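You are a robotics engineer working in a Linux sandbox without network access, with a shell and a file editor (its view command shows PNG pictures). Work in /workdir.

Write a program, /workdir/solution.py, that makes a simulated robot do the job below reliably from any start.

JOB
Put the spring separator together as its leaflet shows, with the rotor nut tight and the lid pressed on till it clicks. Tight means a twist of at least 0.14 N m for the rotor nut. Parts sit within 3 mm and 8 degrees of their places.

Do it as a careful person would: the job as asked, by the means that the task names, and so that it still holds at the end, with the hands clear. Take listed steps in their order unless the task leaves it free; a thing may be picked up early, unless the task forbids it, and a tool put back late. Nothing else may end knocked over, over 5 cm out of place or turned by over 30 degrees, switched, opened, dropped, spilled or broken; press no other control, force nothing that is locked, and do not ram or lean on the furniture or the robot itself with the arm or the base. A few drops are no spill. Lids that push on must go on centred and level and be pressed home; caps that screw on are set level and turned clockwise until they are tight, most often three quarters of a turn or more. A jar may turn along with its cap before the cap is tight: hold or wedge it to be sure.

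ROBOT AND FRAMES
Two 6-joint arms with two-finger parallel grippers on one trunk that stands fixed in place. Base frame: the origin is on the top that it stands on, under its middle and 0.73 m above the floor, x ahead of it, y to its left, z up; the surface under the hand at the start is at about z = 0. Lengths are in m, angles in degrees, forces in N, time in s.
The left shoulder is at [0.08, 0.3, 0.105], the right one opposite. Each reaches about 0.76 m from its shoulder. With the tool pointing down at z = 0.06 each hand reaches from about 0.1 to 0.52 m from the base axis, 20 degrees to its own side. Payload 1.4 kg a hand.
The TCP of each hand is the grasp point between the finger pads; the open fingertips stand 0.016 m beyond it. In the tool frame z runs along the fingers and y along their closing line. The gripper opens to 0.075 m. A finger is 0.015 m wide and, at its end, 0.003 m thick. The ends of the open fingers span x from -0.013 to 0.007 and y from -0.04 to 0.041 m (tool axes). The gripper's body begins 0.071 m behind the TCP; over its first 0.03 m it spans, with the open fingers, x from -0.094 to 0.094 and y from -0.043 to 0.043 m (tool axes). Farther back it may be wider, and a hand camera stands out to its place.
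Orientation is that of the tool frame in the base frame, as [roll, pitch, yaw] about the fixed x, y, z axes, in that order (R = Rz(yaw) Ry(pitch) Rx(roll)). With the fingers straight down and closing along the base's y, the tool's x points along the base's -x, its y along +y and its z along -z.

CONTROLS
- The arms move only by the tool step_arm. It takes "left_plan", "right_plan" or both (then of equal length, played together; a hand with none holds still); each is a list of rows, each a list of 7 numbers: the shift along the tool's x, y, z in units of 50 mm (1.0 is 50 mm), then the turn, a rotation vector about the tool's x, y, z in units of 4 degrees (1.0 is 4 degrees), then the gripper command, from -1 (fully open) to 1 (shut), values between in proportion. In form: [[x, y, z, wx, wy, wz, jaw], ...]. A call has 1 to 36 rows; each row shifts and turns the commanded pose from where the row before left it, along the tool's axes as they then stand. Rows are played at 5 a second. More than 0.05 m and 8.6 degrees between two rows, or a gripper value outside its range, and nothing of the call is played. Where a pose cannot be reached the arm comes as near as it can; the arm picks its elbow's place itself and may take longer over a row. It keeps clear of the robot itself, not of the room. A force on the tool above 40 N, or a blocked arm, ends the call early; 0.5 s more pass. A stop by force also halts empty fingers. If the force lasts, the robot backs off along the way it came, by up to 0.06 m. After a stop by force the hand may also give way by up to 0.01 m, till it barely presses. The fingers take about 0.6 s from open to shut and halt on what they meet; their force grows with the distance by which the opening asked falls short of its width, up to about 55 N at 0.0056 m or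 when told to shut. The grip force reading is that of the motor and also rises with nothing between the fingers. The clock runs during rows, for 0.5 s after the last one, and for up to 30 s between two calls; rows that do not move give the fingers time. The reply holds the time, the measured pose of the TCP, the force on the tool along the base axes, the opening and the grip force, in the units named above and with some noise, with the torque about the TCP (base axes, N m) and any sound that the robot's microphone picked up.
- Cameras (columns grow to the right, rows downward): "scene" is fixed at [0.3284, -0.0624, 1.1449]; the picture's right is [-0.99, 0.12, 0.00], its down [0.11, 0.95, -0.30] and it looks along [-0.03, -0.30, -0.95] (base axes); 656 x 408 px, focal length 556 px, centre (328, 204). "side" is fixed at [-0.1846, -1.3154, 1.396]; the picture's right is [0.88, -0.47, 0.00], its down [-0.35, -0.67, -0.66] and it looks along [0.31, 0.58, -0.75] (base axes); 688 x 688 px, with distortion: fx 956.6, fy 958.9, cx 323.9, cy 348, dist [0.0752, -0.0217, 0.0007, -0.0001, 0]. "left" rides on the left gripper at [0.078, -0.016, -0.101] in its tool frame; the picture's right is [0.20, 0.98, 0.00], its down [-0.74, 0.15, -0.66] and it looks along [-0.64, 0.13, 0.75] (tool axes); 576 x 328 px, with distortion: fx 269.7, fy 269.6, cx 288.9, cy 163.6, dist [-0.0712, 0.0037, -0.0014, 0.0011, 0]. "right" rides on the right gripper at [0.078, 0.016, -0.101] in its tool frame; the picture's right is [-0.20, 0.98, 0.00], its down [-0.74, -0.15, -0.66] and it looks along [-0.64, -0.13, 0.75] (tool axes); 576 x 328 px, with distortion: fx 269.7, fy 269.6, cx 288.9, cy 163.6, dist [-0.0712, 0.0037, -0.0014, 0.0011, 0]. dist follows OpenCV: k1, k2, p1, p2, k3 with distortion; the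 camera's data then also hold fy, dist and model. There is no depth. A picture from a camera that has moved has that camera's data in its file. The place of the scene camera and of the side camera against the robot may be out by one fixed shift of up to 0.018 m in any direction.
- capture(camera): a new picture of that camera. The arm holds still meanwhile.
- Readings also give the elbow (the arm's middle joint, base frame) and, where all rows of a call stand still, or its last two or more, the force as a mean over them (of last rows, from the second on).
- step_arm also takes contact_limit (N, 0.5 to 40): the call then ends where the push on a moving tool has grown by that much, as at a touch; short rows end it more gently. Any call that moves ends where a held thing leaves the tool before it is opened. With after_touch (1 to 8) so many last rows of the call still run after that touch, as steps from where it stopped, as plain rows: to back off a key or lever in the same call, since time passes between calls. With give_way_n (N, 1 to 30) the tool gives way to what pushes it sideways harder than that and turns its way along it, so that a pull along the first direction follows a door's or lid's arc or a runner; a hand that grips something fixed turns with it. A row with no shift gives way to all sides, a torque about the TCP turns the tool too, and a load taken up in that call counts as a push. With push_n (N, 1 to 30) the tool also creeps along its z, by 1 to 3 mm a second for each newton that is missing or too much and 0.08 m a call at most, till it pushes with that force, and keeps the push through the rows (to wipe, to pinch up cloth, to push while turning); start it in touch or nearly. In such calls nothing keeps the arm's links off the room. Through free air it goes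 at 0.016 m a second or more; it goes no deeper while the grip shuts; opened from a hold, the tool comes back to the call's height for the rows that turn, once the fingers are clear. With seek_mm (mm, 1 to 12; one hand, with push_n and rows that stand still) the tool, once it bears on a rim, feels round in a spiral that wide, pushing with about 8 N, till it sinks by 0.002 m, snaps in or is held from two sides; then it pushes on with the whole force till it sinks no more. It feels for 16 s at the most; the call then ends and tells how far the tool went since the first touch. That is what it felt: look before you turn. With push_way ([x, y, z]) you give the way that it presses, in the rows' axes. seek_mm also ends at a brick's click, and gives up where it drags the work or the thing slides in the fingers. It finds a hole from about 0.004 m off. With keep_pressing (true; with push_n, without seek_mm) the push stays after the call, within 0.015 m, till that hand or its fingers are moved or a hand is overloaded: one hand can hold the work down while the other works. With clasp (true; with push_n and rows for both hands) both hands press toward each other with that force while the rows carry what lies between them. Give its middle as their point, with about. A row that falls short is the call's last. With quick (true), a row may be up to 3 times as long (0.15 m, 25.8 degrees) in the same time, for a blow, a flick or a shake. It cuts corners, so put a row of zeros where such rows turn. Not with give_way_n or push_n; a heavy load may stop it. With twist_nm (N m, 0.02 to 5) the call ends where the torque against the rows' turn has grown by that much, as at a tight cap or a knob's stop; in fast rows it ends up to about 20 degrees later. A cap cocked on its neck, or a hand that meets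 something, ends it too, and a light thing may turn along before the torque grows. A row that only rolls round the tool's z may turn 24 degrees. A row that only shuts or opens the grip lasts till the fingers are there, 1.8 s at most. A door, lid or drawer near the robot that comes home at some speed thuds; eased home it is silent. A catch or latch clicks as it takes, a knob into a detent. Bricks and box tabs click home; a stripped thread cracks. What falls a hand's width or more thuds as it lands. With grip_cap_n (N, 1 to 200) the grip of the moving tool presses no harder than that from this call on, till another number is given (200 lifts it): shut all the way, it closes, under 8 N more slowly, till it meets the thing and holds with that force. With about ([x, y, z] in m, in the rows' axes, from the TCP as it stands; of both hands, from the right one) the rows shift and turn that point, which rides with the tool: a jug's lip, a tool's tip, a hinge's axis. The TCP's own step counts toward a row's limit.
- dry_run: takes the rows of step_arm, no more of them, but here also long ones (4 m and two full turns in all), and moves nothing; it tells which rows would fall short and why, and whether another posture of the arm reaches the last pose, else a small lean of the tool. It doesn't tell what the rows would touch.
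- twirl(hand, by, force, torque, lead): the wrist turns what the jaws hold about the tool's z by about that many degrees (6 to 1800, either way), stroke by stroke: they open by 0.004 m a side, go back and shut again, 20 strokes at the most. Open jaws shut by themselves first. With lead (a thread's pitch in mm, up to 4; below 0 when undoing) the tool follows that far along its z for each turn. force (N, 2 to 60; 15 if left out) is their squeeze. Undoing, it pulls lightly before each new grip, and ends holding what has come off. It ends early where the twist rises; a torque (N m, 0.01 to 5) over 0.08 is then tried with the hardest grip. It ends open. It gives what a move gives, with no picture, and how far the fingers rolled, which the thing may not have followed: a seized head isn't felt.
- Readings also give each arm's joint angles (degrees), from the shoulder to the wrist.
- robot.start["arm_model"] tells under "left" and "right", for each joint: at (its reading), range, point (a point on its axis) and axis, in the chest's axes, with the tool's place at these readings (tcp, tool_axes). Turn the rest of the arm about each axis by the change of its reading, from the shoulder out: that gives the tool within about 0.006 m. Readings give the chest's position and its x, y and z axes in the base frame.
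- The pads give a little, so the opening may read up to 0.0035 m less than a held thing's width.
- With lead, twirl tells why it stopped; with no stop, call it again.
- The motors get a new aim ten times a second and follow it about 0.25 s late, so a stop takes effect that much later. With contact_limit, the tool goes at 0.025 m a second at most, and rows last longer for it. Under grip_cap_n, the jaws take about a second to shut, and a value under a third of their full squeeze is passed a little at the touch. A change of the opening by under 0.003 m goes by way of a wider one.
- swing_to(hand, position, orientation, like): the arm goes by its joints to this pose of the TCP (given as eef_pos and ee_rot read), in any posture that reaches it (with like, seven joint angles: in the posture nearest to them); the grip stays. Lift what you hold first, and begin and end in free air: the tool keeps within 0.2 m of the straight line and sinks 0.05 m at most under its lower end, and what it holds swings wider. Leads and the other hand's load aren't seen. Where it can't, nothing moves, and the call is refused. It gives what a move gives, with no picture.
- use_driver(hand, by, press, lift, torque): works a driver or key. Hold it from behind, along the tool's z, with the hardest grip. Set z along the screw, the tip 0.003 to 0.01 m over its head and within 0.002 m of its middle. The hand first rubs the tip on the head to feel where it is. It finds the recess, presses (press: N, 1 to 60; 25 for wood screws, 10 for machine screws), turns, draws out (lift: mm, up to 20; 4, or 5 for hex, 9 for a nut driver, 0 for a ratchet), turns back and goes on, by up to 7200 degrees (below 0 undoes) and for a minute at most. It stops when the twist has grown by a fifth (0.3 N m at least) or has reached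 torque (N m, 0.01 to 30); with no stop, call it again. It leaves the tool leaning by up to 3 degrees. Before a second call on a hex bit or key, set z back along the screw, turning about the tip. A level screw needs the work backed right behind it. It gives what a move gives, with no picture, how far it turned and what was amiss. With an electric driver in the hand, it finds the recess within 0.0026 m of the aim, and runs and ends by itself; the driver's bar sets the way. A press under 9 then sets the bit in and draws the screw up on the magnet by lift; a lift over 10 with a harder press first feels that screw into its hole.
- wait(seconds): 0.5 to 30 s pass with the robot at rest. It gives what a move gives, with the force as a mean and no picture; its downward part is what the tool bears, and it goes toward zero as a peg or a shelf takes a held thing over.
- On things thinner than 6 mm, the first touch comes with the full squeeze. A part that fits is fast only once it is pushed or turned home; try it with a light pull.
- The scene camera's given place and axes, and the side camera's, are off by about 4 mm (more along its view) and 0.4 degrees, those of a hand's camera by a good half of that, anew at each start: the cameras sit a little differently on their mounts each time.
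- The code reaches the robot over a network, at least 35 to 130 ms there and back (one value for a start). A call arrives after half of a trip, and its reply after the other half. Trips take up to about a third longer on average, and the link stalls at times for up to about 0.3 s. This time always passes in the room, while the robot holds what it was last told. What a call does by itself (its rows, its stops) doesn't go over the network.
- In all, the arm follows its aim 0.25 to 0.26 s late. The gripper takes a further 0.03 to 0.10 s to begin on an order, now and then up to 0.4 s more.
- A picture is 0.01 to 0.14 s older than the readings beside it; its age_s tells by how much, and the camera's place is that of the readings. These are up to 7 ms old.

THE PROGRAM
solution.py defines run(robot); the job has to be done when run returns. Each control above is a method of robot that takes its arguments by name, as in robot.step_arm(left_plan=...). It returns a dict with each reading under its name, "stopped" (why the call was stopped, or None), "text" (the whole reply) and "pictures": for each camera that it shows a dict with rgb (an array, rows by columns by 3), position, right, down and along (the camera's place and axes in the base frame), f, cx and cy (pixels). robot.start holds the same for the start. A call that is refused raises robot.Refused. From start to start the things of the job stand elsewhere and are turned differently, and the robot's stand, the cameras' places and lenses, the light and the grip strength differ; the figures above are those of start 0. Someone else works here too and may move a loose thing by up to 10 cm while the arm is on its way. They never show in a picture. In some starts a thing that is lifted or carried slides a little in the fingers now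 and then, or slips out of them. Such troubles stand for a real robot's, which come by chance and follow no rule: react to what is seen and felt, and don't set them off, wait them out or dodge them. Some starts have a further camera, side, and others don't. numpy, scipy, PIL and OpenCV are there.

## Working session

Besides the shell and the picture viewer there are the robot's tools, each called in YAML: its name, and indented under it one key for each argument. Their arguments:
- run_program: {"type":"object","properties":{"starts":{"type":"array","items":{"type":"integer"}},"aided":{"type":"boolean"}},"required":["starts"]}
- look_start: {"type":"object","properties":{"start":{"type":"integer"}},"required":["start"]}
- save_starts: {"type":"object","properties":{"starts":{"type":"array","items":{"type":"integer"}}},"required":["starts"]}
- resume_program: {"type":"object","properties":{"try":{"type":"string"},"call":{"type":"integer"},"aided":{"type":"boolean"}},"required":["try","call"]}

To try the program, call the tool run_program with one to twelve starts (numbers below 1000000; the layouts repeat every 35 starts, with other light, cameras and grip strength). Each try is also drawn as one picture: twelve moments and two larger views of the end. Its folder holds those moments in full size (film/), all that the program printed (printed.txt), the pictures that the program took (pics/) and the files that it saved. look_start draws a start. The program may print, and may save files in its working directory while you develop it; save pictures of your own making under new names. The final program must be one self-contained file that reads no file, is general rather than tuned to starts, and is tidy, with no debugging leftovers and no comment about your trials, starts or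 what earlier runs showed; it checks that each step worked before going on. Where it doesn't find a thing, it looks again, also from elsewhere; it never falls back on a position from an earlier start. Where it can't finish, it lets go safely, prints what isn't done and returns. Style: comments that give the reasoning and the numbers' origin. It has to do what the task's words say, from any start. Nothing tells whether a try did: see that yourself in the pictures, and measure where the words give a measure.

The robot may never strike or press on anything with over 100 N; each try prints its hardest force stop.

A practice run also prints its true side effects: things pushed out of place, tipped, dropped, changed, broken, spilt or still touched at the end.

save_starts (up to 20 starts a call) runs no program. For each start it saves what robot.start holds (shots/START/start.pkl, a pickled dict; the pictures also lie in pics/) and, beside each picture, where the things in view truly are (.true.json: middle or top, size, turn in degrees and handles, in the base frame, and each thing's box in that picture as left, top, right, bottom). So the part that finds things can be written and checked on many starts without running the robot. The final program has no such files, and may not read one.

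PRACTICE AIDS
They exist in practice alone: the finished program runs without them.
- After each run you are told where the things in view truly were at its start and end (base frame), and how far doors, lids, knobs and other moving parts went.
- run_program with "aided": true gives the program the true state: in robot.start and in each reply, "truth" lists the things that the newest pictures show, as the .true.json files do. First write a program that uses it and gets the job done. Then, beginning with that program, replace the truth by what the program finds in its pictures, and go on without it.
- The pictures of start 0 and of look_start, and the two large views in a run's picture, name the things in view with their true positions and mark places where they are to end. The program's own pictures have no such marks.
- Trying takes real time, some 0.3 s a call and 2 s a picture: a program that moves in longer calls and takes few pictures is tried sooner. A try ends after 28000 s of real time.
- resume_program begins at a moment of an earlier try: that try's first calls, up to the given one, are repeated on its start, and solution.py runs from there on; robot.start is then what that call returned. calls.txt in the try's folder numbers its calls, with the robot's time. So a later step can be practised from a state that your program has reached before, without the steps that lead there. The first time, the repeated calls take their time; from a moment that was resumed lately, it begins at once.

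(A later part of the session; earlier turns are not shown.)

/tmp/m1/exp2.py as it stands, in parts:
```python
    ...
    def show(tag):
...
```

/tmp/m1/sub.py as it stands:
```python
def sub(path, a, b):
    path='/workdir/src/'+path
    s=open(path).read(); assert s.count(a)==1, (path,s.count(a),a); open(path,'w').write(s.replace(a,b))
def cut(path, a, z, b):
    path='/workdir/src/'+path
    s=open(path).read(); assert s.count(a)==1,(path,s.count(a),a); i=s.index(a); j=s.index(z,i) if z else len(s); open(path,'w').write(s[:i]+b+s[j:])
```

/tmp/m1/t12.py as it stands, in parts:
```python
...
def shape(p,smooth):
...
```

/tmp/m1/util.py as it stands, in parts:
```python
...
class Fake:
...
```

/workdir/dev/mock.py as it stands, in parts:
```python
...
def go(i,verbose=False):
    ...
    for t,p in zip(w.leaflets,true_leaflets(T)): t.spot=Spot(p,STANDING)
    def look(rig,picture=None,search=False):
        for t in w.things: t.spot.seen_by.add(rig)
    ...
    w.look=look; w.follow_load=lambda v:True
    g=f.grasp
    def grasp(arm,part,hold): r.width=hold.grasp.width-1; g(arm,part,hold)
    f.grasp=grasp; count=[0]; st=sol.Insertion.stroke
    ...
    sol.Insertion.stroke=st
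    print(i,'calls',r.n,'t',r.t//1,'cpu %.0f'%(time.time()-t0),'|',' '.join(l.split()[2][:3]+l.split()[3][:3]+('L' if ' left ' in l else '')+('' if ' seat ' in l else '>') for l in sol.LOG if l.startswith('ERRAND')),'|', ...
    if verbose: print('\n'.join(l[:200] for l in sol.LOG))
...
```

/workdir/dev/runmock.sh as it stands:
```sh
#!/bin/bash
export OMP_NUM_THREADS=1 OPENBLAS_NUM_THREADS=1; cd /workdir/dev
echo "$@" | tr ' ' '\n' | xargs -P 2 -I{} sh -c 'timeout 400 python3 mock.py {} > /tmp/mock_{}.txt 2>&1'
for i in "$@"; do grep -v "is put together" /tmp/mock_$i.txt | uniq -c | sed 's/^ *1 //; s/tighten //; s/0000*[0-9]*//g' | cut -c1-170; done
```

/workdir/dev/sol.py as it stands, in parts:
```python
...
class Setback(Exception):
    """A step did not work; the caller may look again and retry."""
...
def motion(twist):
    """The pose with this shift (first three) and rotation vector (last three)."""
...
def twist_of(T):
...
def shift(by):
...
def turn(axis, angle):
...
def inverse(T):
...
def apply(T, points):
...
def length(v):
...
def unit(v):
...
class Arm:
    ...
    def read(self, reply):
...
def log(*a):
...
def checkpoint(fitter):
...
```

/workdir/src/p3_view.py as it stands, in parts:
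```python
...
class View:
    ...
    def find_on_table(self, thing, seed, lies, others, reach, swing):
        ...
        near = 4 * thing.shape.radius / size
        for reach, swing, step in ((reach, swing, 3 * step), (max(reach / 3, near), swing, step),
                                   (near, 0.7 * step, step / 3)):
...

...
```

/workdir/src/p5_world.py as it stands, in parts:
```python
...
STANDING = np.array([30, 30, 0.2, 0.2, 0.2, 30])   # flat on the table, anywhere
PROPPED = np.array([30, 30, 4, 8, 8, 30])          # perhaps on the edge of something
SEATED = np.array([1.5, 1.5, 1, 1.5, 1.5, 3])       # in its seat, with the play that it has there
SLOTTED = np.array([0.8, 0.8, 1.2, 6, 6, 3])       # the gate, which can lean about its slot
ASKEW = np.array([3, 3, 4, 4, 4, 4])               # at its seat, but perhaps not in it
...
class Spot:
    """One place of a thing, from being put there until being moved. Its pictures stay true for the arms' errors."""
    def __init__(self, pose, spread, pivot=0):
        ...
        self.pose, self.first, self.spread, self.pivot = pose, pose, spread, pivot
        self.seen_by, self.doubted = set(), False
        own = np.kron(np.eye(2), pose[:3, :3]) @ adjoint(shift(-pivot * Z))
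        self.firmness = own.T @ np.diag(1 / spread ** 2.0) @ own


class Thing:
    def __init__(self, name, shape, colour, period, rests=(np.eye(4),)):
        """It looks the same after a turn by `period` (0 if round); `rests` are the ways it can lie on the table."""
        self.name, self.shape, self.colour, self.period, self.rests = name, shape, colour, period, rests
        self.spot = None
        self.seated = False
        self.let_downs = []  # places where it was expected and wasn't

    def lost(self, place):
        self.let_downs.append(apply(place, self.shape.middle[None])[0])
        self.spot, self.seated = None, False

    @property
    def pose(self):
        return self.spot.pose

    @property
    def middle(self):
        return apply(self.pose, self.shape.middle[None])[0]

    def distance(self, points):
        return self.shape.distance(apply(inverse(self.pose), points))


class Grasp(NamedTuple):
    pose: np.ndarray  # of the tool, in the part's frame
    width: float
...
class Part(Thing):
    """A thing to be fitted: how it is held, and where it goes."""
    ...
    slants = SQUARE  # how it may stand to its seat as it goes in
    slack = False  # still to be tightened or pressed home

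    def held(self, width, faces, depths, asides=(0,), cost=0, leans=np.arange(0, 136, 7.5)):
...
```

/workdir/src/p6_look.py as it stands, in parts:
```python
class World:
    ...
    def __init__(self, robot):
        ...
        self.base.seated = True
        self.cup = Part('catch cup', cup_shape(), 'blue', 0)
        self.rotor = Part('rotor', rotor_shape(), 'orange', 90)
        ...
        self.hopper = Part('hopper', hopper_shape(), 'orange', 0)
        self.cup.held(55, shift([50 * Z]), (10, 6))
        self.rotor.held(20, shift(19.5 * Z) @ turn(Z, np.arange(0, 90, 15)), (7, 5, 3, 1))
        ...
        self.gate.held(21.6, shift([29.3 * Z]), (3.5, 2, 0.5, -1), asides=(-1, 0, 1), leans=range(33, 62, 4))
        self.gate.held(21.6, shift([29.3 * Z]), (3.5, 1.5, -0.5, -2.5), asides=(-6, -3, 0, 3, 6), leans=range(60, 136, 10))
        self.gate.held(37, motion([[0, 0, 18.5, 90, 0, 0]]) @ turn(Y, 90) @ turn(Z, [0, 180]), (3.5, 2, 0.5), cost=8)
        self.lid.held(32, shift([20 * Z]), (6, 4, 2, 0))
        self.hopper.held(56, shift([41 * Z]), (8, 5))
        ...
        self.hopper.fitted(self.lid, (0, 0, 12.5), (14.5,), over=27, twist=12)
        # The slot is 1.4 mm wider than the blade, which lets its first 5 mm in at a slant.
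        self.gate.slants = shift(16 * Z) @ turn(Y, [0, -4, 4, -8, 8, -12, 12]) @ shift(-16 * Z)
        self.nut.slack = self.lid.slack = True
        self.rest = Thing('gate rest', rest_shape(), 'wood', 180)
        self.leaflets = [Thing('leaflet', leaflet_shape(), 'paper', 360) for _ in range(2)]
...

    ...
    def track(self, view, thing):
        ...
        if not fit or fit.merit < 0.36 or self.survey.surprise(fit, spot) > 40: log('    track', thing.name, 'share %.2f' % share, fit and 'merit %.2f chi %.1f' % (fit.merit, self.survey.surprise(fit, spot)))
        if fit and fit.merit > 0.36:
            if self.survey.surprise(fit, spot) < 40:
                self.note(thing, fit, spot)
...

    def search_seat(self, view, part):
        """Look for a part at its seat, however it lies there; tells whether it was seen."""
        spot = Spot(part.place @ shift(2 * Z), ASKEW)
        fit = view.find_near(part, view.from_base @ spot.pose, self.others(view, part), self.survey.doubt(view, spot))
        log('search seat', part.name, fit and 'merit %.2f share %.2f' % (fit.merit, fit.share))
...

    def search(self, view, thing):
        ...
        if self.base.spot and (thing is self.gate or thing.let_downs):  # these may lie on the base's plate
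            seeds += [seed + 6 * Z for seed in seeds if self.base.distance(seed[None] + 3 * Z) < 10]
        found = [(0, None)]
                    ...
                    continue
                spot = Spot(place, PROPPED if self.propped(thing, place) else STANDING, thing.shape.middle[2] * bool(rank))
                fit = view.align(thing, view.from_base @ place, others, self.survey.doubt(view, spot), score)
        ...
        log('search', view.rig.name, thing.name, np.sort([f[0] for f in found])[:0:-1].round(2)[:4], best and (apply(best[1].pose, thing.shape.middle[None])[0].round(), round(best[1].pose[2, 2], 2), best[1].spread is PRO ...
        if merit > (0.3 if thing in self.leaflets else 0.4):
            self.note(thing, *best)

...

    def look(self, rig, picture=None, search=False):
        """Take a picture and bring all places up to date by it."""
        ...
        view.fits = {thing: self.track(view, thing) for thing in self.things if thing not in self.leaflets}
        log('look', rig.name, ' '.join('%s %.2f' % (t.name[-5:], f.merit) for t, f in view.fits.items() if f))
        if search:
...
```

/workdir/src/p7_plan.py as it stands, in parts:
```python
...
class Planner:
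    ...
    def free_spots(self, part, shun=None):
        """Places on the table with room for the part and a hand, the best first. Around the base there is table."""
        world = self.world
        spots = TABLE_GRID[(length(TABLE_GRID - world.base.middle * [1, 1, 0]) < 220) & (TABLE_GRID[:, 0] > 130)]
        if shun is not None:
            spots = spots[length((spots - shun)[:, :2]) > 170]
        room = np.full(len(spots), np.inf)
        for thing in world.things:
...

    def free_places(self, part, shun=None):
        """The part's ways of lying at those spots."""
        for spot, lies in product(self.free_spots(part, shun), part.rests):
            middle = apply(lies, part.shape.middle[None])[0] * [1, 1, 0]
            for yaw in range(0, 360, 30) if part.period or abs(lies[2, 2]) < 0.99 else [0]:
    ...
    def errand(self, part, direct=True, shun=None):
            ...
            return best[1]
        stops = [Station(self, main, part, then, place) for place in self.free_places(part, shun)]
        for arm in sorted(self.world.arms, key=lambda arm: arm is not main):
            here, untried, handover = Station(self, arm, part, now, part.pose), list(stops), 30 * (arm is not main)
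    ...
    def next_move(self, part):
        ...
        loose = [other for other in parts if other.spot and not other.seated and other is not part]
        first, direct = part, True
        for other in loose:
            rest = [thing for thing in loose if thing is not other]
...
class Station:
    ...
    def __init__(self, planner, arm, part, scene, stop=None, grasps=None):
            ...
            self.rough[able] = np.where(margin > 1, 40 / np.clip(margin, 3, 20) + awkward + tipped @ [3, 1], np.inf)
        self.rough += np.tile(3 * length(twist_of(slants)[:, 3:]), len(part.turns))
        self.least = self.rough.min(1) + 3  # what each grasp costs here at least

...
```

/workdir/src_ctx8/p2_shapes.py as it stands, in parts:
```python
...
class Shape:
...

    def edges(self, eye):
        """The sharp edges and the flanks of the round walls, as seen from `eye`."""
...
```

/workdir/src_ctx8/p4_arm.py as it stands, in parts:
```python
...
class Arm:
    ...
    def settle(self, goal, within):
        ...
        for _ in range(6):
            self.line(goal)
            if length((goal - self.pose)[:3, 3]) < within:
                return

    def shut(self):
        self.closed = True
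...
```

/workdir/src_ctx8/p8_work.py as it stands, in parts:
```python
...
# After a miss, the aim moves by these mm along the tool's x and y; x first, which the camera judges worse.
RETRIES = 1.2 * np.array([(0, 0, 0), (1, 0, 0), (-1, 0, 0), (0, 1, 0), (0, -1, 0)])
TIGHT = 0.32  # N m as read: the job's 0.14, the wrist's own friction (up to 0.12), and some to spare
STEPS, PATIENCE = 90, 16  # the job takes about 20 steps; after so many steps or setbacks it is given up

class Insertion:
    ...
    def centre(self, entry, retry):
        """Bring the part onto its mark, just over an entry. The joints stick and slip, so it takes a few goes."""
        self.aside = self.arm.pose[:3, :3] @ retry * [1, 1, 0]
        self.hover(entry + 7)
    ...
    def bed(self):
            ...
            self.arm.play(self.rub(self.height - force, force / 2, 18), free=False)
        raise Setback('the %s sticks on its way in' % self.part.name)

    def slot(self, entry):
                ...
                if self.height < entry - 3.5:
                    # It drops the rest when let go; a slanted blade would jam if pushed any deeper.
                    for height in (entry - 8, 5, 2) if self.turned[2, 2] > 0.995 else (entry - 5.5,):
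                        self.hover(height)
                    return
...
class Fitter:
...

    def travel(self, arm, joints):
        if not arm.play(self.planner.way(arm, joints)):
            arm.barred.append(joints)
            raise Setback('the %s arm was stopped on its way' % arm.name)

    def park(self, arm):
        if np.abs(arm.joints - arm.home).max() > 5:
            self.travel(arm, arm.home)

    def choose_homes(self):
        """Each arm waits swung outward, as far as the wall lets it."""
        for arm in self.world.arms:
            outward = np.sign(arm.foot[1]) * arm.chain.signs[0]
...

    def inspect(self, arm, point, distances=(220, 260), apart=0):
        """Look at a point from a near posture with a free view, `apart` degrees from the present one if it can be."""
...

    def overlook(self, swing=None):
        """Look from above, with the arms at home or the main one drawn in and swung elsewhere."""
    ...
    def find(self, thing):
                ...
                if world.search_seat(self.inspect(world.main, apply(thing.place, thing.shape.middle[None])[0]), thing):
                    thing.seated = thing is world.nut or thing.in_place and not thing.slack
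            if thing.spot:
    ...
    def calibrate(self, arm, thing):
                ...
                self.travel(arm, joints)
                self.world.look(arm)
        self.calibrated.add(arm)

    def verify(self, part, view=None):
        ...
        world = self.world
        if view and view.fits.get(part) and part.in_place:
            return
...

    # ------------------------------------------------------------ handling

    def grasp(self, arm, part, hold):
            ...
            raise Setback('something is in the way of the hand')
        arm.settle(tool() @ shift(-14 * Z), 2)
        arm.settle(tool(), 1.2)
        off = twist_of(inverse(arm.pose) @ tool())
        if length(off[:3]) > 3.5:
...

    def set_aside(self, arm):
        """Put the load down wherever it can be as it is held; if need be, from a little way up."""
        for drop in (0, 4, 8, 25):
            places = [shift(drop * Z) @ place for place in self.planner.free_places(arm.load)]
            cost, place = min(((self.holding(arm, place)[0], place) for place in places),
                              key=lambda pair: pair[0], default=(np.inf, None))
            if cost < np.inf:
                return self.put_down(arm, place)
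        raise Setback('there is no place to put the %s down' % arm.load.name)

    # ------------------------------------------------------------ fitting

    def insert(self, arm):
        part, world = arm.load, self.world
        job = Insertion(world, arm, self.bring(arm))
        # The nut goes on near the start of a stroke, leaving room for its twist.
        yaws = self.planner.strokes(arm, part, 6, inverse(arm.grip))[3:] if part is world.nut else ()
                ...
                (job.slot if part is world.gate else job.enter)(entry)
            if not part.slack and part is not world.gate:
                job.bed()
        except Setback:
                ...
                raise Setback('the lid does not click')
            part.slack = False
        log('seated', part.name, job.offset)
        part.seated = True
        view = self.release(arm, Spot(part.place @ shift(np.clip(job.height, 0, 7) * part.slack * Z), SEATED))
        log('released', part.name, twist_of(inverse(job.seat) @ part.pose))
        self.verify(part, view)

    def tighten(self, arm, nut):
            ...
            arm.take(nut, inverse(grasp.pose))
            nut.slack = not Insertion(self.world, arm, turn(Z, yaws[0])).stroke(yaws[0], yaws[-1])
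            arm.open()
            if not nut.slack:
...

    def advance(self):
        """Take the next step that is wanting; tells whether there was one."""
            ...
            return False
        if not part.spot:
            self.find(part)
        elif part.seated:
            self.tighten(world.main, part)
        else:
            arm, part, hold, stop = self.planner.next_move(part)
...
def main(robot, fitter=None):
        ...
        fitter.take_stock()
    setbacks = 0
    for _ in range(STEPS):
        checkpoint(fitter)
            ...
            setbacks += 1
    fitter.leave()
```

```bash
cd /workdir/dev; cat > e3.py <<'EOF'
from sub import *
sub('p3_view.py', "(max(reach / 3, near), swing, step)", "(max(reach / 2, near), swing, step)")
sub('p2_shapes.py', "    def edges(self, eye):", '''    def resting(self, T):
        """The shape turned like T, on the table with its middle over the origin."""
        x, y, _ = apply(T, self.middle[None])[0]
        return shift([-x, -y, -apply(T, self.points)[:, 2].min()]) @ T

    def edges(self, eye):''')
cut('p5_world.py', "class Thing:", "    @property\n    def pose(self):", '''class Thing:
    pivot = 0  # the height about which it leans, if it does

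    def __init__(self, name, shape, colour, period, rests=((0, 0, 0),)):
        """It looks the same after a turn by `period` (0 if round). `rests` are the turns
        with which it can lie on the table: the usual one, then those after a fall."""
        self.name, self.shape, self.colour, self.period = name, shape, colour, period
        self.rests = [shape.resting(motion([0, 0, 0, *rest])) if any(rest) else np.eye(4) for rest in rests]
        self.spot = None
        self.seated = self.sought = False
        self.let_downs = []  # places where it was expected and wasn't

    def lost(self, place):
        self.let_downs.append(apply(place, self.shape.middle[None])[0])
        self.spot, self.seated, self.sought = None, False, False

''')
cut('p5_world.py', "    @property\n    def in_place(self):", "    @property\n    def turns(self):", '''    @property
    def offset(self):
        """How far its middle is from where it belongs, and how it is turned."""
        middle = shift(self.shape.middle)
        offs = twist_of(inverse(self.place @ self.turns @ middle) @ self.pose @ middle)
        return offs[np.abs(offs[:, 5]).argmin()] * [1, 1, 1, 1, 1, bool(self.period)]

    @property
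    def in_place(self):
        """Within 2.5 mm and 6 degrees of its seat, inside the job's 3 and 8."""
        off, (proud, lean) = self.offset, self.slack or (0, 0)
        return max(length(off[:2]), off[2] - proud) < 2.5 and length(off[3:]) < 6 + lean

''')
sub('p5_world.py', "    slack = False  # still to be tightened or pressed home\n",
    "    loose = slack = None  # the mm and degrees that it may be off until it is tightened, squared or pressed home\n")
cut('p6_look.py', "        self.cup = Part('catch cup'", "        self.cup.held(", '''        upright, over = (0, 0, 0), (0, 180, 0)
        self.cup = Part('catch cup', cup_shape(), 'blue', 0, [upright, (0, 87, 0), over])
        self.rotor = Part('rotor', rotor_shape(), 'orange', 90)
        self.nut = Part('rotor nut', nut_shape(), 'steel', 0, [upright, (0, 90, 0), over])
        self.drum = Part('drum', drum_shape(), 'cream', 360, [upright, (89.4, 12.5, -12.5), (-89.4, 12.5, 12.5)])
        self.gate = Part('chute gate', gate_shape(), 'black', 180, [(0, 90, 0), (90, 0, 0), over])
        self.lid = Part('lid', lid_shape(), 'blue', 0)
        self.hopper = Part('hopper', hopper_shape(), 'orange', 0, [upright, (0, 63.7, 0), over])
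''')
sub('p6_look.py', "leans=range(60, 136, 10))", "leans=range(60, 151, 10))")
sub('p6_look.py', "        self.lid.held(32,", "        self.gate.held(11.2, shift(29.3 * Z) @ turn(Z, [90]), (4, 2), cost=8, leans=range(0, 50, 7))\n        self.lid.held(32,")
cut('p6_look.py', "        # The slot is 1.4 mm wider", "        self.rest = Thing(", '''        # The slot is cut in a thin plate and is 1.4 mm wider than the blade, so the gate can lean by 20 degrees.
        self.gate.pivot = 17.5
        self.gate.slants = shift(17.5 * Z) @ turn(Y, [0, -4, 4, -8, 8, -12, 12]) @ shift(-17.5 * Z)
        for part, loose in ((self.nut, (5.5, 0)), (self.lid, (5.5, 0)), (self.gate, (0, 20))):
            part.loose = part.slack = loose
''')
sub('p6_look.py', "seeds += [seed + 6 * Z for", "seeds += [seed + 6.5 * Z for")
sub('p6_look.py', "else STANDING, thing.shape.middle[2] * bool(rank))", "else STANDING, thing.pivot)")
sub('p6_look.py', "        if merit > (0.3 if thing in self.leaflets else 0.4):\n", "        if best and merit > 0.4 * best[1].plainness:\n")
sub('p5_world.py', "        self.seen_by, self.doubted = set(), False\n", "        self.seen_by, self.doubted = set(), False\n        self.plainness = 0.8 if spread is PROPPED else 1  # edges are fainter in the shade of a prop\n")
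sub('p6_look.py', '''        if fit and fit.merit > 0.36:
            if self.survey.surprise(fit, spot) < 40:''', '''        if fit and fit.merit > 0.36 * spot.plainness:
            if self.survey.surprise(fit, spot) < 40 or thing is self.base and fit.merit > 0.5:  # the base can't move''')
sub('p6_look.py', "        spot = Spot(part.place @ shift(2 * Z), ASKEW)\n", "        spot = Spot(part.place @ shift(2 * Z), np.maximum(ASKEW, SLOTTED * (part is self.gate)), part.pivot)\n")
cut('p6_look.py', "    def look(self, rig, picture=None, search=False):", "        log('look'", '''    def look(self, rig, picture=None, search=False, mark=None):
        """Take a picture and bring all places up to date by it; but not if it fails to show the `mark`."""
        view = self.view(rig, picture)
        view.fits = {}
        for thing in sorted(self.things, key=lambda thing: thing is not mark):
            if thing not in self.leaflets and (mark in (None, thing) or view.fits.get(mark)):
                view.fits[thing] = self.track(view, thing)
''')
# ---- arm
cut('p4_arm.py', "            self.line(goal)\n            if length((goal - self.pose)", "    def shut(self):", '''            if not self.line(goal) or length((goal - self.pose)[:3, 3]) < within:
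                return

''')
# ---- planner
sub('p7_plan.py', '''        if shun is not None:
            spots = spots[length((spots - shun)[:, :2]) > 170]
''', '''        astray = [other.let_downs[-1] for other in world.parts if other.let_downs and not other.spot and other is not part]
        for point in astray + [shun] * (shun is not None):
            spots = spots[length((spots - point)[:, :2]) > 170]
''')
cut('p7_plan.py', "    def free_places(self, part, shun=None):", "            middle = apply(lies", '''    def free_places(self, part, rests, shun=None):
        """These ways of lying, at those spots."""
        for spot, lies in product(self.free_spots(part, shun), rests):
''')
sub('p7_plan.py', "        stops = [Station(self, main, part, then, place) for place in self.free_places(part, shun)]\n",
 '''        rests = part.rests[:2 if part.pose[2, 2] < -0.9 else 1]  # what is upside down comes up by way of its side
        stops = [Station(self, main, part, then, place) for place in self.free_places(part, rests, shun)]
''')
sub('p7_plan.py', "        first, direct = part, True\n", "        first, direct = part, part.spot.spread is not PROPPED  # laid flat first, its tilt is known\n")
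sub('p7_plan.py', "        self.rough += np.tile(3 * length(twist_of(slants)[:, 3:]), len(part.turns))\n", "        self.rough += np.tile((5 if stop is None else 3) * length(twist_of(slants)[:, 3:]), len(part.turns))\n")
# ---- work
cut('p8_work.py', "RETRIES = ", "TIGHT =", "RETRIES = np.array([(0, 0, 0), (1.2, 0, 0), (-1.2, 0, 0), (0, 1.2, 0), (0, -1.2, 0), (2.6, 0, 0), (-2.6, 0, 0)])\n")
sub('p8_work.py', "self.aside = self.arm.pose[:3, :3] @ retry * [1, 1, 0]", "self.aside = length(retry) * unit(self.arm.pose[:3, :3] @ retry * [1, 1, 0])")
sub('p8_work.py', "        raise Setback('the %s sticks on its way in' % self.part.name)\n", '''        if self.height > 4:  # any less may be the part's droop in the fingers: the camera will tell
            raise Setback('the %s sticks on its way in' % self.part.name)
''')
cut('p8_work.py', "                    # It drops the rest when let go;", "                        self.hover(height)", '''                    for height in (entry - 8, 5, 1.5):  # let go any higher, it may tip out
''')
cut('p8_work.py', "    def travel(self, arm, joints):", "    def park(self, arm):", '''    def travel(self, arm, joints):
        """Go to a posture. After a brisk stop the links swing for a second, which the readings don't show."""
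        for _ in range(2):  # a row that starts at a joint's end may fall a little short
            way = np.vstack([arm.aim, self.planner.way(arm, joints)])
            if arm.play(np.vstack([way[1:-1], joints + np.outer([0.5, 0.2, 0.05, 0, 0, 0, 0], way[-2] - joints)])):
                return
            if arm.reply['stopped']:
                break
        arm.barred.append(joints)
        raise Setback('the %s arm was stopped on its way' % arm.name)

''')
cut('p8_work.py', "    def inspect(self, arm, point,", "    def overlook(", '''    def inspect(self, arm, point, distances=(220, 260), apart=0, along=0 * Z):
        """Look at a point from a near posture with a free view; if it can be,
        `apart` degrees from the present one and `along` a line."""
        self.park(self.world.other(arm))
        postures = self.planner.vantages(arm, point, distances)
        if not len(postures):
            postures = self.planner.vantages(arm, point, (180, 300, 340), 12)
        if not len(postures):
            raise Setback('the %s hand gets no view of %s' % (arm.name, point.round()))
        far = np.abs(postures - arm.joints).max(1)
        costs = far + 500 * (far < apart) + 8 * np.maximum(12 - self.planner.sight(arm, postures, point), 0)
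        costs -= 400 * np.abs(unit(arm.camera(postures, arm.errors)[:, :3, 3] - point) @ along)
        self.travel(arm, postures[costs.argmin()])
        return self.world.look(arm, search=True)

    def examine(self, arm, part):
        """Get the arm's own camera to see a part, from up to three sides; else it isn't where it was thought to be."""
        try:
            for apart in (0, 40, 60):
                if part.spot and arm not in part.spot.seen_by:
                    self.inspect(arm, part.middle, apart=apart)
        finally:
            if part.spot and arm not in part.spot.seen_by:
                part.lost(part.pose)

''')
sub('p8_work.py', '''        world = self.world
        for swing in (None, 0, 50):''', '''        world, thing.sought = self.world, True
        for swing in (None, 0, 50):''')
sub('p8_work.py', "thing.seated = thing is world.nut or thing.in_place and not thing.slack", "thing.seated = thing is world.nut or thing.in_place and thing is not world.lid")
sub('p8_work.py', "                self.world.look(arm)\n        self.calibrated", "                self.world.look(arm, mark=thing)\n        self.calibrated")
cut('p8_work.py', "        if view and view.fits.get(part) and part.in_place:", "    # ------------------------------------------------------------ handling", '''        if view and view.fits.get(part) and part.in_place and part is not world.gate:
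            return
        # One view says little about depth, so a doubt is settled by more. The gate's lean shows only edge on.
        middle = apply(part.place, part.shape.middle[None])[0]
        distances, along = ((180, 220), part.place[:3, 1]) if part is world.gate else ((220, 260), 0 * Z)
        for apart in (15, 30, 50):
            view = self.inspect(world.main, middle, distances, apart, along)
            seen = view.fits.get(part) or world.search_seat(view, part)
            log('verify', part.name, bool(seen), part.offset)
            if seen and part.in_place:
                return
        # A nut that is still on its stud is never pulled at, only screwed on further; a leaning gate is squared.
        part.slack = part.loose
        part.seated = part is world.nut or part is world.gate and part.in_place
        if not seen:
            part.lost(part.place)
        raise Setback('the %s is not in its seat' % part.name)

''')
sub('p8_work.py', '''        arm.settle(tool() @ shift(-14 * Z), 2)
        arm.settle(tool(), 1.2)
''', '''        arm.close_in(tool())
''')
sub('p4_arm.py', "    def shut(self):", '''    def close_in(self, goal):
        """Come to a pose along the fingers, from 14 mm short of it."""
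        self.settle(goal @ shift(-14 * Z), 2)
        self.settle(goal, 1.2)

    def shut(self):''')
cut('p8_work.py', "    def set_aside(self, arm):", "    # ------------------------------------------------------------ fitting", '''    def set_aside(self, arm):
        """Put the load down wherever it can be as it is held; if need be tilted, or from a little way up."""
        part = arm.load
        tilted = part.shape.resting(arm.pose @ arm.grip)
        for lies, drop in [*product(part.rests[:1], (0, 4, 8)), *product([tilted], (0, 10, 25))]:
            places = self.planner.free_places(part, [shift(drop * Z) @ lies])
            cost, place = min(((self.holding(arm, place)[0], place) for place in places),
                              key=lambda pair: pair[0], default=(np.inf, None))
            if cost < np.inf:
                self.put_down(arm, place)
                if drop or lies is tilted:
                    part.lost(place)
                return
        raise Setback('there is no place to put the %s down' % part.name)

''')
sub('p8_work.py', "            if not part.slack and part is not world.gate:\n", "            if not part.slack:\n")
sub('p8_work.py', '''            part.slack = False
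        log('seated', part.name, job.offset)
        part.seated = True
        view = self.release(arm, Spot(part.place @ shift(np.clip(job.height, 0, 7) * part.slack * Z), SEATED))
''', '''            part.slack = None
        log('seated', part.name, job.offset)
        part.seated = True
        place = part.place @ shift(np.clip(job.height, 0, 7) * (part is world.nut) * Z)
        view = self.release(arm, Spot(place, SLOTTED if part is world.gate else SEATED, part.pivot))
''')
sub('p8_work.py', "        log('released', part.name, twist_of(inverse(job.seat) @ part.pose))\n", "        log('released', part.name, part.offset)\n")
sub('p8_work.py', "            nut.slack = not Insertion(self.world, arm, turn(Z, yaws[0])).stroke(yaws[0], yaws[-1])\n", '''            if Insertion(self.world, arm, turn(Z, yaws[0])).stroke(yaws[0], yaws[-1]):
                nut.slack = None
''')
sub('p8_work.py', "    def advance(self):", '''    def square(self, arm, gate):
        """Stand the gate upright in its slot, by a pinch of its broad faces."""
        pinches = [grasp for grasp in gate.grasps if grasp.width < 12]
        for limit in (3.5, 5, 6):  # a lean is measured to a degree or two; each pinch risks a little
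            if length(gate.offset[3:]) < limit:
                gate.slack = None
                return
            hold = limit < 6 and Station(self.planner, arm, gate, self.planner.scene(), gate.place, pinches).carry()[1]
            log('square', gate.offset, hold and (hold.gap, hold.grasp.pose[2, 2]))
            if hold:
                arm.gap, tool = hold.gap, hold.turned @ hold.grasp.pose
                self.travel(arm, arm.joints_for(arm.drawn_back(gate.place @ tool)))
                self.world.look(arm)
                arm.close_in(gate.place @ tool)
                arm.shut()
                log('pinched', arm.opening, twist_of(inverse(arm.pose) @ gate.place @ tool))
                arm.open()
                arm.draw_back()
                gate.spot = Spot(gate.place, SLOTTED, gate.pivot)
                self.verify(gate)
        gate.seated = False
        raise Setback('the gate leans in its slot')

    def advance(self):''')
sub('p8_work.py', '''        if not part.spot:
            self.find(part)
        elif part.seated:
            self.tighten(world.main, part)
''', '''        # Whatever has gone astray is looked for first, lest something be put down on it.
        missing = [thing for thing in [world.rest] + world.parts if not thing.spot and (thing is part or not thing.sought)]
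        if missing:
            self.find(missing[-1])
        elif part.seated:
            (self.tighten if part is world.nut else self.square)(world.main, part)
''')
cut('p8_work.py', "    setbacks = 0\n", "    fitter.leave()", '''    setbacks = []
    for _ in range(STEPS):
        checkpoint(fitter)
        try:
            if not fitter.advance():
                break
        except (Setback, robot.Refused) as setback:
            log('SETBACK', setback)
            print('Setback:', setback)
            setbacks.append(str(setback))
            if len(setbacks) == PATIENCE or setbacks.count(str(setback)) == PATIENCE // 3:
                break
''')
sub('p8_work.py', "STEPS, PATIENCE = 90, 16  # the job takes about 20 steps; after so many steps or setbacks it is given up", "# The job takes about 20 steps. It is given up after so many steps, or setbacks, or a third as many alike.\nSTEPS, PATIENCE = 100, 21")
EOF
python3 e3.py && ./build.sh && python3 - <<'EOF'
import sys; sys.path.insert(0,'/workdir/dev')
from util import *
w=World(Fake(3))
for p in w.parts:
    for r in p.rests:
        pts=apply(r,p.shape.points); low=pts[pts[:,2]<0.4]
        print(p.name,len(p.grasps),r[2,2].round(2),'contact x',low[:,0].min().round(),low[:,0].max().round(),'y',low[:,1].min().round(),low[:,1].max().round(), apply(r,p.shape.middle[None])[0])
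print(twist_of(turn(Y,15.9)@turn(X,90)),twist_of(turn(Y,15.9)@turn(X,-90)))
EOF
```

```text
catch cup 74 1.0 contact x -25.0 25.0 y -25.0 25.0 [ 0.   0.  27.5]
catch cup 74 0.05 contact x -26.0 29.0 y -3.0 3.0 [ 0.  0. 26.]
catch cup 74 -1.0 contact x -27.0 27.0 y -28.0 28.0 [ 0.   0.  27.5]
rotor 251 1.0 contact x -32.0 32.0 y -32.0 32.0 [ 0.   0.  12.9]Traceback (most recent call last):
  File "<stdin>", line 7, in <module>
    return umr_minimum(a, axis, None, out, keepdims, initial, where)
ValueError: zero-size array to reduction operation minimum which has no identity
```

```bash
cd /workdir/dev; cat > e4.py <<'EOF'
from sub import *
sub('p2_shapes.py', '''        return shift([-x, -y, -apply(T, self.points)[:, 2].min()]) @ T
''', '''        rims = apply(T, self.cones[:, [0, 1, 3]])[:, 2] - self.cones[:, 2] * length(T[2, :2])
        return shift([-x, -y, -np.r_[rims, apply(T, self.points)[:, 2]].min()]) @ T
''')
EOF
python3 e4.py && ./build.sh && python3 - <<'EOF'
import sys; sys.path.insert(0,'/workdir/dev')
from util import *
w=World(Fake(3))
for p in w.parts:
    for r in p.rests[1:]:
        pts=apply(r,p.shape.points); low=pts[pts[:,2]<0.6]
        print(p.name,len(p.grasps),r[2,2].round(2),'contact x',low[:,0].min().round(),low[:,0].max().round(),'y',low[:,1].min().round(),low[:,1].max().round(), apply(r,p.shape.middle[None])[0])
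print(twist_of(turn(Y,15.9)@turn(X,90)),twist_of(turn(Y,15.9)@turn(X,-90)))
EOF
```

```text
catch cup 74 0.05 contact x -26.0 29.0 y -5.0 5.0 [ 0.    0.   26.02]
catch cup 74 -1.0 contact x -27.0 27.0 y -28.0 28.0 [ 0.   0.  27.5]
rotor nut 148 0.0 contact x -4.0 6.0 y -3.0 3.0 [ 0.   0.  12.2]
rotor nut 148 -1.0 contact x -11.0 11.0 y -11.0 11.0 [0. 0. 7.]
drum 305 -0.0 contact x -36.0 66.0 y -31.0 31.0 [ 0.   0.  31.3]
drum 305 -0.0 contact x -36.0 66.0 y -31.0 31.0 [ 0.   0.  31.3]
chute gate 844 0.0 contact x -6.0 6.0 y -18.0 -3.0 [ 0.   0.  10.8]
chute gate 844 -1.0 contact x -6.0 6.0 y -11.0 11.0 [ 0.   0.  18.5]
hopper 74 0.44 contact x -16.0 24.0 y -5.0 5.0 [ 0.    0.   19.34]
hopper 74 -1.0 contact x -28.0 28.0 y -28.0 28.0 [ 0.  0. 23.]
[  0.     0.     0.    89.37  12.48 -12.48] [  0.     0.     0.   -89.37  12.48  12.48]
```

```bash
cd /workdir/dev; python3 - <<'EOF'
s=open('mock.py').read()
s=s.replace("def look(rig,picture=None,search=False):","def look(rig,picture=None,search=False,mark=None):")
s=s.replace("    g=f.grasp\n","    sq=f.square\n    def square(arm,gate): gate.spot.pose=gate.pose@shift(17.5*Z)@turn(Y,8)@shift(-17.5*Z); sq(arm,gate)\n    f.square=square\n    g=f.grasp\n")
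s=s.replace("[l for l in sol.LOG if l.startswith('tighten ')]","[l.replace('np.float64','') for l in sol.LOG if l.startswith('tighten ')],[l.split(']')[1].replace('np.float64','')[:12] for l in sol.LOG if l.startswith('square')]")
open('mock.py','w').write(s)
EOF
time ./runmock.sh 0 1 2 3 4 5 6 7 8 9 10 11 12 13 14 15 16 17 18 19
```

```text
0 calls 290 t 482.0 cpu 21 | catcup rotsea rotnut chugat> drusea chugat lidsea hopsea | ['200 -48 -0.9914448613738104'] [' (27.2, (-0.']
1 calls 276 t 450.0 cpu 20 | catcup rotsea rotnut drusea chugat lidsea hopsea | ['248 8 -1.0'] [' (27.2, (-0.']
2 calls 299 t 496.0 cpu 24 | catcup rotsea rotnut dru[15> drusea chugat> chugat lidsea hopsea | ['248 8 -1.0'] [' (27.2, (-0.']
3 calls 276 t 451.0 cpu 10 | catcup rotsea rotnut drusea chugat lidsea hopsea | ['256 16 -1.0'] [' (27.2, (-0.']
4 calls 288 t 477.0 cpu 10 | catcup rotsea rotnut dru[15> drusea chugat lidsea hopsea | ['248 8 -1.0'] [' (27.2, (-0.']
5 calls 287 t 471.0 cpu 24 | catcup rotsea rotnut drusea chugat> chugat lidsea hopsea | ['256 16 -1.0'] [' (27.2, (-0.']
6 calls 300 t 497.0 cpu 28 | catcup rotsea rotnut dru[20> drusea chugat> chugat lidsea hopsea | ['248 8 -1.0'] [' (27.2, (-0.']
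7 calls 280 t 468.0 cpu 8 | catcup rotsea rotnut drusea chugat lidsea hopsea | ['200 -48 -0.9914448613738104'] [' (27.2, (-0.']
8 calls 276 t 440.0 cpu 7 | catcup rotsea rotnut drusea chugat lidsea hopsea | ['256 16 -1.0'] [' (27.2, (-0.']
9 calls 306 t 500.0 cpu 30 | catcup rotsea rotnut dru[> drusea chugat> chugat lidsea hopsea | ['256 16 -1.0'] [' (27.2, (-0.']
10 calls 301 t 515.0 cpu 28 | catcup rotsea rotnut dru[17> drusea chugat> chugat lidsea hopsea | ['256 16 -1.0'] [' (27.2, (-0.']
11 calls 303 t 544.0 cpu 61 | hop[14> catcup rotsea rotnut drusea chugatL> chugatL> chugat chugat lidsea hopsea | ['248 16 -1.0'] [' (27.2, (-0.']
12 calls 276 t 451.0 cpu 8 | catcup rotsea rotnut drusea chugat lidsea hopsea | ['256 16 -1.0'] [' (27.2, (-0.']
13 calls 290 t 481.0 cpu 23 | catcup rotsea rotnut drusea chugat> chugat lidsea hopsea | ['248 8 -1.0'] [' (27.2, (-0.']
14 calls 276 t 451.0 cpu 8 | catcup rotsea rotnut drusea chugat lidsea hopsea | ['256 16 -1.0'] [' (27.2, (-0.']
15 calls 320 t 570.0 cpu 34 | catcup rotsea rotnutL> rotnutL> rotnut rotnut dru[> drusea chugat> chugat lidsea hopsea | ['248 8 -1.0'] [' (27.2, (-0.']
16 calls 266 t 434.0 cpu 7 | catcup rotsea rotnut drusea chugat lidsea hopsea | ['248 16 -0.9914448613738104'] [' (27.2, (-0.']
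17 calls 277 t 452.0 cpu 8 | catcup rotsea rotnut drusea chugat lidsea hopsea | ['256 16 -1.0'] [' (27.2, (-0.']
18 calls 292 t 475.0 cpu 19 | chugat> catcup rotsea rotnut drusea chugat lidsea hopsea | ['216 -32 -0.9914448613738104'] [' (27.2, (-0.']
19 calls 289 t 474.0 cpu 31 | catcup rotsea rotnut drusea chugat> chugat lidsea hopsea | ['240 0 -1.0'] [' (27.2, (-0.']
real	3m42.446s
user	6m56.436s
sys	0m8.234s
```

```bash
cd /workdir/dev; cat > e5.py <<'EOF'
from sub import *
sub('p5_world.py', "        self.seen_by, self.doubted = set(), False\n        self.plainness = 0.8 if spread is PROPPED else 1  # edges are fainter in the shade of a prop\n", "        self.seen_by, self.doubted, self.propped = set(), False, spread is PROPPED\n        self.plainness = 0.8 if self.propped else 1  # edges are fainter in the shade of a prop\n")
sub('p7_plan.py', "part.spot.spread is not PROPPED  #", "not part.spot.propped  #")
EOF
python3 e5.py; ./build.sh
```

```text
(no output)
```

run_program:
  starts: [42,53,64,46]
  aided: true

```text
start 42: the program ran to its end; ended at 551 s after 358 calls; force stops 0; side effects: none; picture: runs/026_start42/film.png
truly, at the start (base frame, m): catch cup middle [0.427, -0.311, 0.028], turned 81.0 degrees; orange rotor middle [0.205, -0.173, 0.013], turned 9.0 degrees; separator drum middle [0.381, -0.176, 0.031], turned 85.0 degrees; chute gate middle [0.291, -0.255, 0.006], turned 55.0 degrees; feed hopper middle [0.138, -0.543, 0.023], turned -27.0 degrees; rotor nut middle [0.466, -0.112, 0.007], turned -68.0 degrees; drum lid middle [0.351, -0.597, 0.014], turned 68.0 degrees; return spring middle [0.358, 0.338, 0.025], turned 90.0 degrees; press ram middle [0.448, 0.373, 0.045], turned -95.0 degrees; return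 spring middle [0.343, 0.408, 0.025], turned 160.0 degrees; brass die middle [0.243, 0.173, 0.008], turned -84.0 degrees; gate rest middle [0.238, -0.452, 0.007], turned 0.0 degrees; hand press leaflet middle [0.632, 0.188, 0.133], turned -90.0 degrees; spring separator leaflet middle [0.623, -0.456, 0.133], turned -92.0 degrees; thumb nut middle [0.373, 0.053, 0.007], turned 90.0 degrees; thumb nut middle [0.383, -0.017, 0.007], turned 90.0 degrees
truly, at the end (base frame, m): catch cup middle [0.348, -0.481, 0.034], turned 50.0 degrees; separator drum middle [0.347, -0.413, 0.101], turned -91.0 degrees; chute gate middle [0.347, -0.449, 0.118], turned -91.0 degrees; feed hopper middle [0.348, -0.381, 0.16], turned -42.0 degrees; rotor nut middle [0.348, -0.382, 0.106], turned -66.0 degrees; drum lid middle [0.348, -0.381, 0.139], turned 98.0 degrees; return spring middle [0.358, 0.338, 0.025], turned 90.0 degrees; brass die middle [0.243, 0.173, 0.008], turned -84.0 degrees; return spring middle [0.343, 0.408, 0.025], turned 160.0 degrees; press ram middle [0.448, 0.373, 0.045], turned -95.0 degrees; gate rest middle [0.238, -0.452, 0.007], turned 0.0 degrees; palm knob middle [0.283, 0.028, 0.015], turned 90.0 degrees; thumb nut middle [0.373, 0.053, 0.007], turned 90.0 degrees; thumb nut middle [0.383, -0.017, 0.007], turned 90.0 degrees; press bridge middle [0.463, 0.018, 0.006], turned -86.0 degrees; hand press leaflet middle [0.632, 0.188, 0.133], turned -90.0 degrees
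Setback: the rotor is not where it was
The separator is put together.
calls 358 real 666 cpu 40

start 53: the program ran to its end; ended at 798 s after 503 calls; force stops 0; side effects: none; picture: runs/026_start53/film.png
truly, at the start (base frame, m): catch cup middle [0.445, -0.296, 0.028], turned -70.0 degrees; orange rotor middle [0.189, -0.192, 0.013], turned -117.0 degrees; separator drum middle [0.363, -0.14, 0.031], turned 103.0 degrees; chute gate middle [0.359, -0.38, 0.013], turned -12.0 degrees; feed hopper middle [0.429, -0.453, 0.023], turned 149.0 degrees; rotor nut middle [0.216, -0.296, 0.007], turned 91.0 degrees; drum lid middle [0.18, -0.462, 0.014], turned 117.0 degrees; return spring middle [0.358, 0.438, 0.025], turned 90.0 degrees; thumb nut middle [0.373, 0.153, 0.007], turned 90.0 degrees; brass die middle [0.243, 0.273, 0.008], turned -84.0 degrees; gate rest middle [0.238, -0.352, 0.007], turned 0.0 degrees; press ram middle [0.448, 0.473, 0.045], turned -95.0 degrees; spring separator leaflet middle [0.623, -0.312, 0.133], turned -89.0 degrees; press bridge middle [0.463, 0.118, 0.006], turned -86.0 degrees; hand press leaflet middle [0.632, 0.288, 0.133], turned -90.0 degrees; palm knob middle [0.283, 0.128, 0.015], turned 90.0 degrees
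truly, at the end (base frame, m): catch cup middle [0.348, -0.381, 0.034], turned 69.0 degrees; orange rotor middle [0.348, -0.282, 0.086], turned 180.0 degrees; separator drum middle [0.349, -0.313, 0.101], turned -88.0 degrees; chute gate middle [0.314, -0.525, 0.006], turned -150.0 degrees; feed hopper middle [0.429, -0.453, 0.023], turned 149.0 degrees; rotor nut middle [0.348, -0.282, 0.106], turned 88.0 degrees; drum lid middle [0.18, -0.462, 0.014], turned 117.0 degrees; brass die middle [0.243, 0.273, 0.008], turned -84.0 degrees; palm knob middle [0.283, 0.128, 0.015], turned 90.0 degrees; return spring middle [0.358, 0.438, 0.025], turned 90.0 degrees; thumb nut middle [0.373, 0.153, 0.007], turned 90.0 degrees; return spring middle [0.343, 0.508, 0.025], turned 160.0 degrees; thumb nut middle [0.383, 0.083, 0.007], turned 90.0 degrees; press ram middle [0.448, 0.473, 0.045], turned -95.0 degrees; gate rest middle [0.238, -0.352, 0.007], turned 0.0 degrees; press bridge middle [0.463, 0.118, 0.006], turned -86.0 degrees
Setback: the catch cup is not where it was
Setback: the right arm does not reach that far
Setback: the right arm does not reach that far
Setback: the right arm does not reach that far
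Setback: the right arm does not reach that far
Setback: the right arm does not reach that far
Setback: the right arm does not reach that far
Setback: the right arm does not reach that far
Not fitted: chute gate, lid, hopper
calls 503 real 943 cpu 83

start 64: the program ran to its end; ended at 1340 s after 554 calls; force stops 0; side effects: none; picture: runs/026_start64/film.png
truly, at the start (base frame, m): catch cup middle [0.248, -0.143, 0.028], turned 46.0 degrees; orange rotor middle [0.216, -0.046, 0.013], turned -98.0 degrees; separator drum middle [0.454, -0.137, 0.031], turned -86.0 degrees; chute gate middle [0.136, -0.32, 0.006], turned 81.0 degrees; feed hopper middle [0.425, -0.494, 0.023], turned -38.0 degrees; rotor nut middle [0.168, -0.191, 0.007], turned -45.0 degrees; drum lid middle [0.185, -0.443, 0.014], turned 71.0 degrees; thumb nut middle [0.373, 0.253, 0.007], turned 90.0 degrees; press bridge middle [0.463, 0.218, 0.006], turned -86.0 degrees; thumb nut middle [0.383, 0.183, 0.007], turned 90.0 degrees; palm knob middle [0.283, 0.228, 0.015], turned 90.0 degrees; brass die middle [0.243, 0.373, 0.008], turned -84.0 degrees; hand press leaflet middle [0.632, 0.388, 0.133], turned -90.0 degrees; return spring middle [0.358, 0.538, 0.025], turned 90.0 degrees; press ram middle [0.448, 0.573, 0.045], turned -95.0 degrees; gate rest middle [0.238, -0.252, 0.007], turned 0.0 degrees
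truly, at the end (base frame, m): catch cup middle [0.348, -0.281, 0.034], turned -148.0 degrees; orange rotor middle [0.348, -0.182, 0.086], turned -90.0 degrees; separator drum middle [0.348, -0.214, 0.101], turned -90.0 degrees; chute gate middle [0.136, -0.32, 0.006], turned 81.0 degrees; feed hopper middle [0.425, -0.494, 0.023], turned -38.0 degrees; rotor nut middle [0.348, -0.182, 0.106], turned 88.0 degrees; drum lid middle [0.248, -0.03, 0.014], turned 101.0 degrees; return spring middle [0.358, 0.538, 0.025], turned 90.0 degrees; brass die middle [0.243, 0.373, 0.008], turned -84.0 degrees; press ram middle [0.448, 0.573, 0.045], turned -95.0 degrees; gate rest middle [0.238, -0.252, 0.007], turned 0.0 degrees; palm knob middle [0.283, 0.228, 0.015], turned 90.0 degrees; thumb nut middle [0.373, 0.253, 0.007], turned 90.0 degrees
Setback: the hand does not get to the chute gate
Setback: the hand does not get to the chute gate
Setback: the hand does not get to the chute gate
Setback: the right arm was stopped on its way
Setback: the hand does not get to the chute gate
Setback: the hand does not get to the chute gate
Setback: the hand does not get to the chute gate
Setback: there is no way to grasp the chute gate
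Setback: the right hand gets no view of [ 150. -310.    6.]
Setback: the right hand gets no view of [ 150. -310.    6.]
Setback: the chute gate is nowhere to be seen
Setback: the chute gate is nowhere to be seen
Setback: the chute gate is nowhere to be seen
Setback: the chute gate is nowhere to be seen
Setback: the chute gate is nowhere to be seen
Setback: the chute gate is nowhere to be seen
Setback: the chute gate is nowhere to be seen
Not fitted: chute gate, lid, hopper
calls 554 real 1500 cpu 294

start 46: the program ran to its end; ended at 774 s after 419 calls; force stops 1, the hardest at 47 N; side effects: none; picture: runs/026_start46/film.png
truly, at the start (base frame, m): catch cup middle [0.311, -0.34, 0.028], turned 161.0 degrees; orange rotor middle [0.234, 0.098, 0.013], turned -109.0 degrees; separator drum middle [0.379, -0.009, 0.031], turned -79.0 degrees; chute gate middle [0.241, -0.12, 0.007], turned 0.0 degrees; feed hopper middle [0.31, -0.228, 0.023], turned 43.0 degrees; rotor nut middle [0.018, -0.163, 0.007], turned -44.0 degrees; drum lid middle [0.096, -0.143, 0.014], turned -6.0 degrees; press bridge middle [0.413, 0.318, 0.006], turned -86.0 degrees; thumb nut middle [0.333, 0.283, 0.007], turned 90.0 degrees; thumb nut middle [0.323, 0.353, 0.007], turned 90.0 degrees; palm knob middle [0.233, 0.328, 0.015], turned 90.0 degrees; spring separator leaflet middle [0.582, -0.122, 0.133], turned -90.0 degrees; hand press leaflet middle [0.582, 0.488, 0.133], turned -90.0 degrees; gate rest middle [0.188, -0.152, 0.007], turned 0.0 degrees; brass die middle [0.193, 0.473, 0.008], turned -84.0 degrees; return spring middle [0.308, 0.638, 0.025], turned 90.0 degrees
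truly, at the end (base frame, m): catch cup middle [0.298, -0.18, 0.034], turned 57.0 degrees; separator drum middle [0.298, -0.113, 0.101], turned -90.0 degrees; chute gate middle [0.299, -0.15, 0.118], turned 92.0 degrees; feed hopper middle [0.299, -0.081, 0.16], turned 1.0 degrees; rotor nut middle [0.298, -0.082, 0.106], turned -52.0 degrees; drum lid middle [0.298, -0.081, 0.139], turned 25.0 degrees; brass die middle [0.193, 0.473, 0.008], turned -84.0 degrees; return spring middle [0.308, 0.638, 0.025], turned 90.0 degrees; return spring middle [0.293, 0.708, 0.025], turned 160.0 degrees; palm knob middle [0.233, 0.328, 0.015], turned 90.0 degrees; thumb nut middle [0.323, 0.353, 0.007], turned 90.0 degrees; press ram middle [0.398, 0.673, 0.045], turned -95.0 degrees; thumb nut middle [0.333, 0.283, 0.007], turned 90.0 degrees; press bridge middle [0.413, 0.318, 0.006], turned -86.0 degrees; hand press leaflet middle [0.582, 0.488, 0.133], turned -90.0 degrees
Setback: the hand does not get to the chute gate
Setback: the chute gate wants a second look
Setback: the chute gate cannot be put there as it is held
The separator is put together.
calls 419 real 890 cpu 135
```

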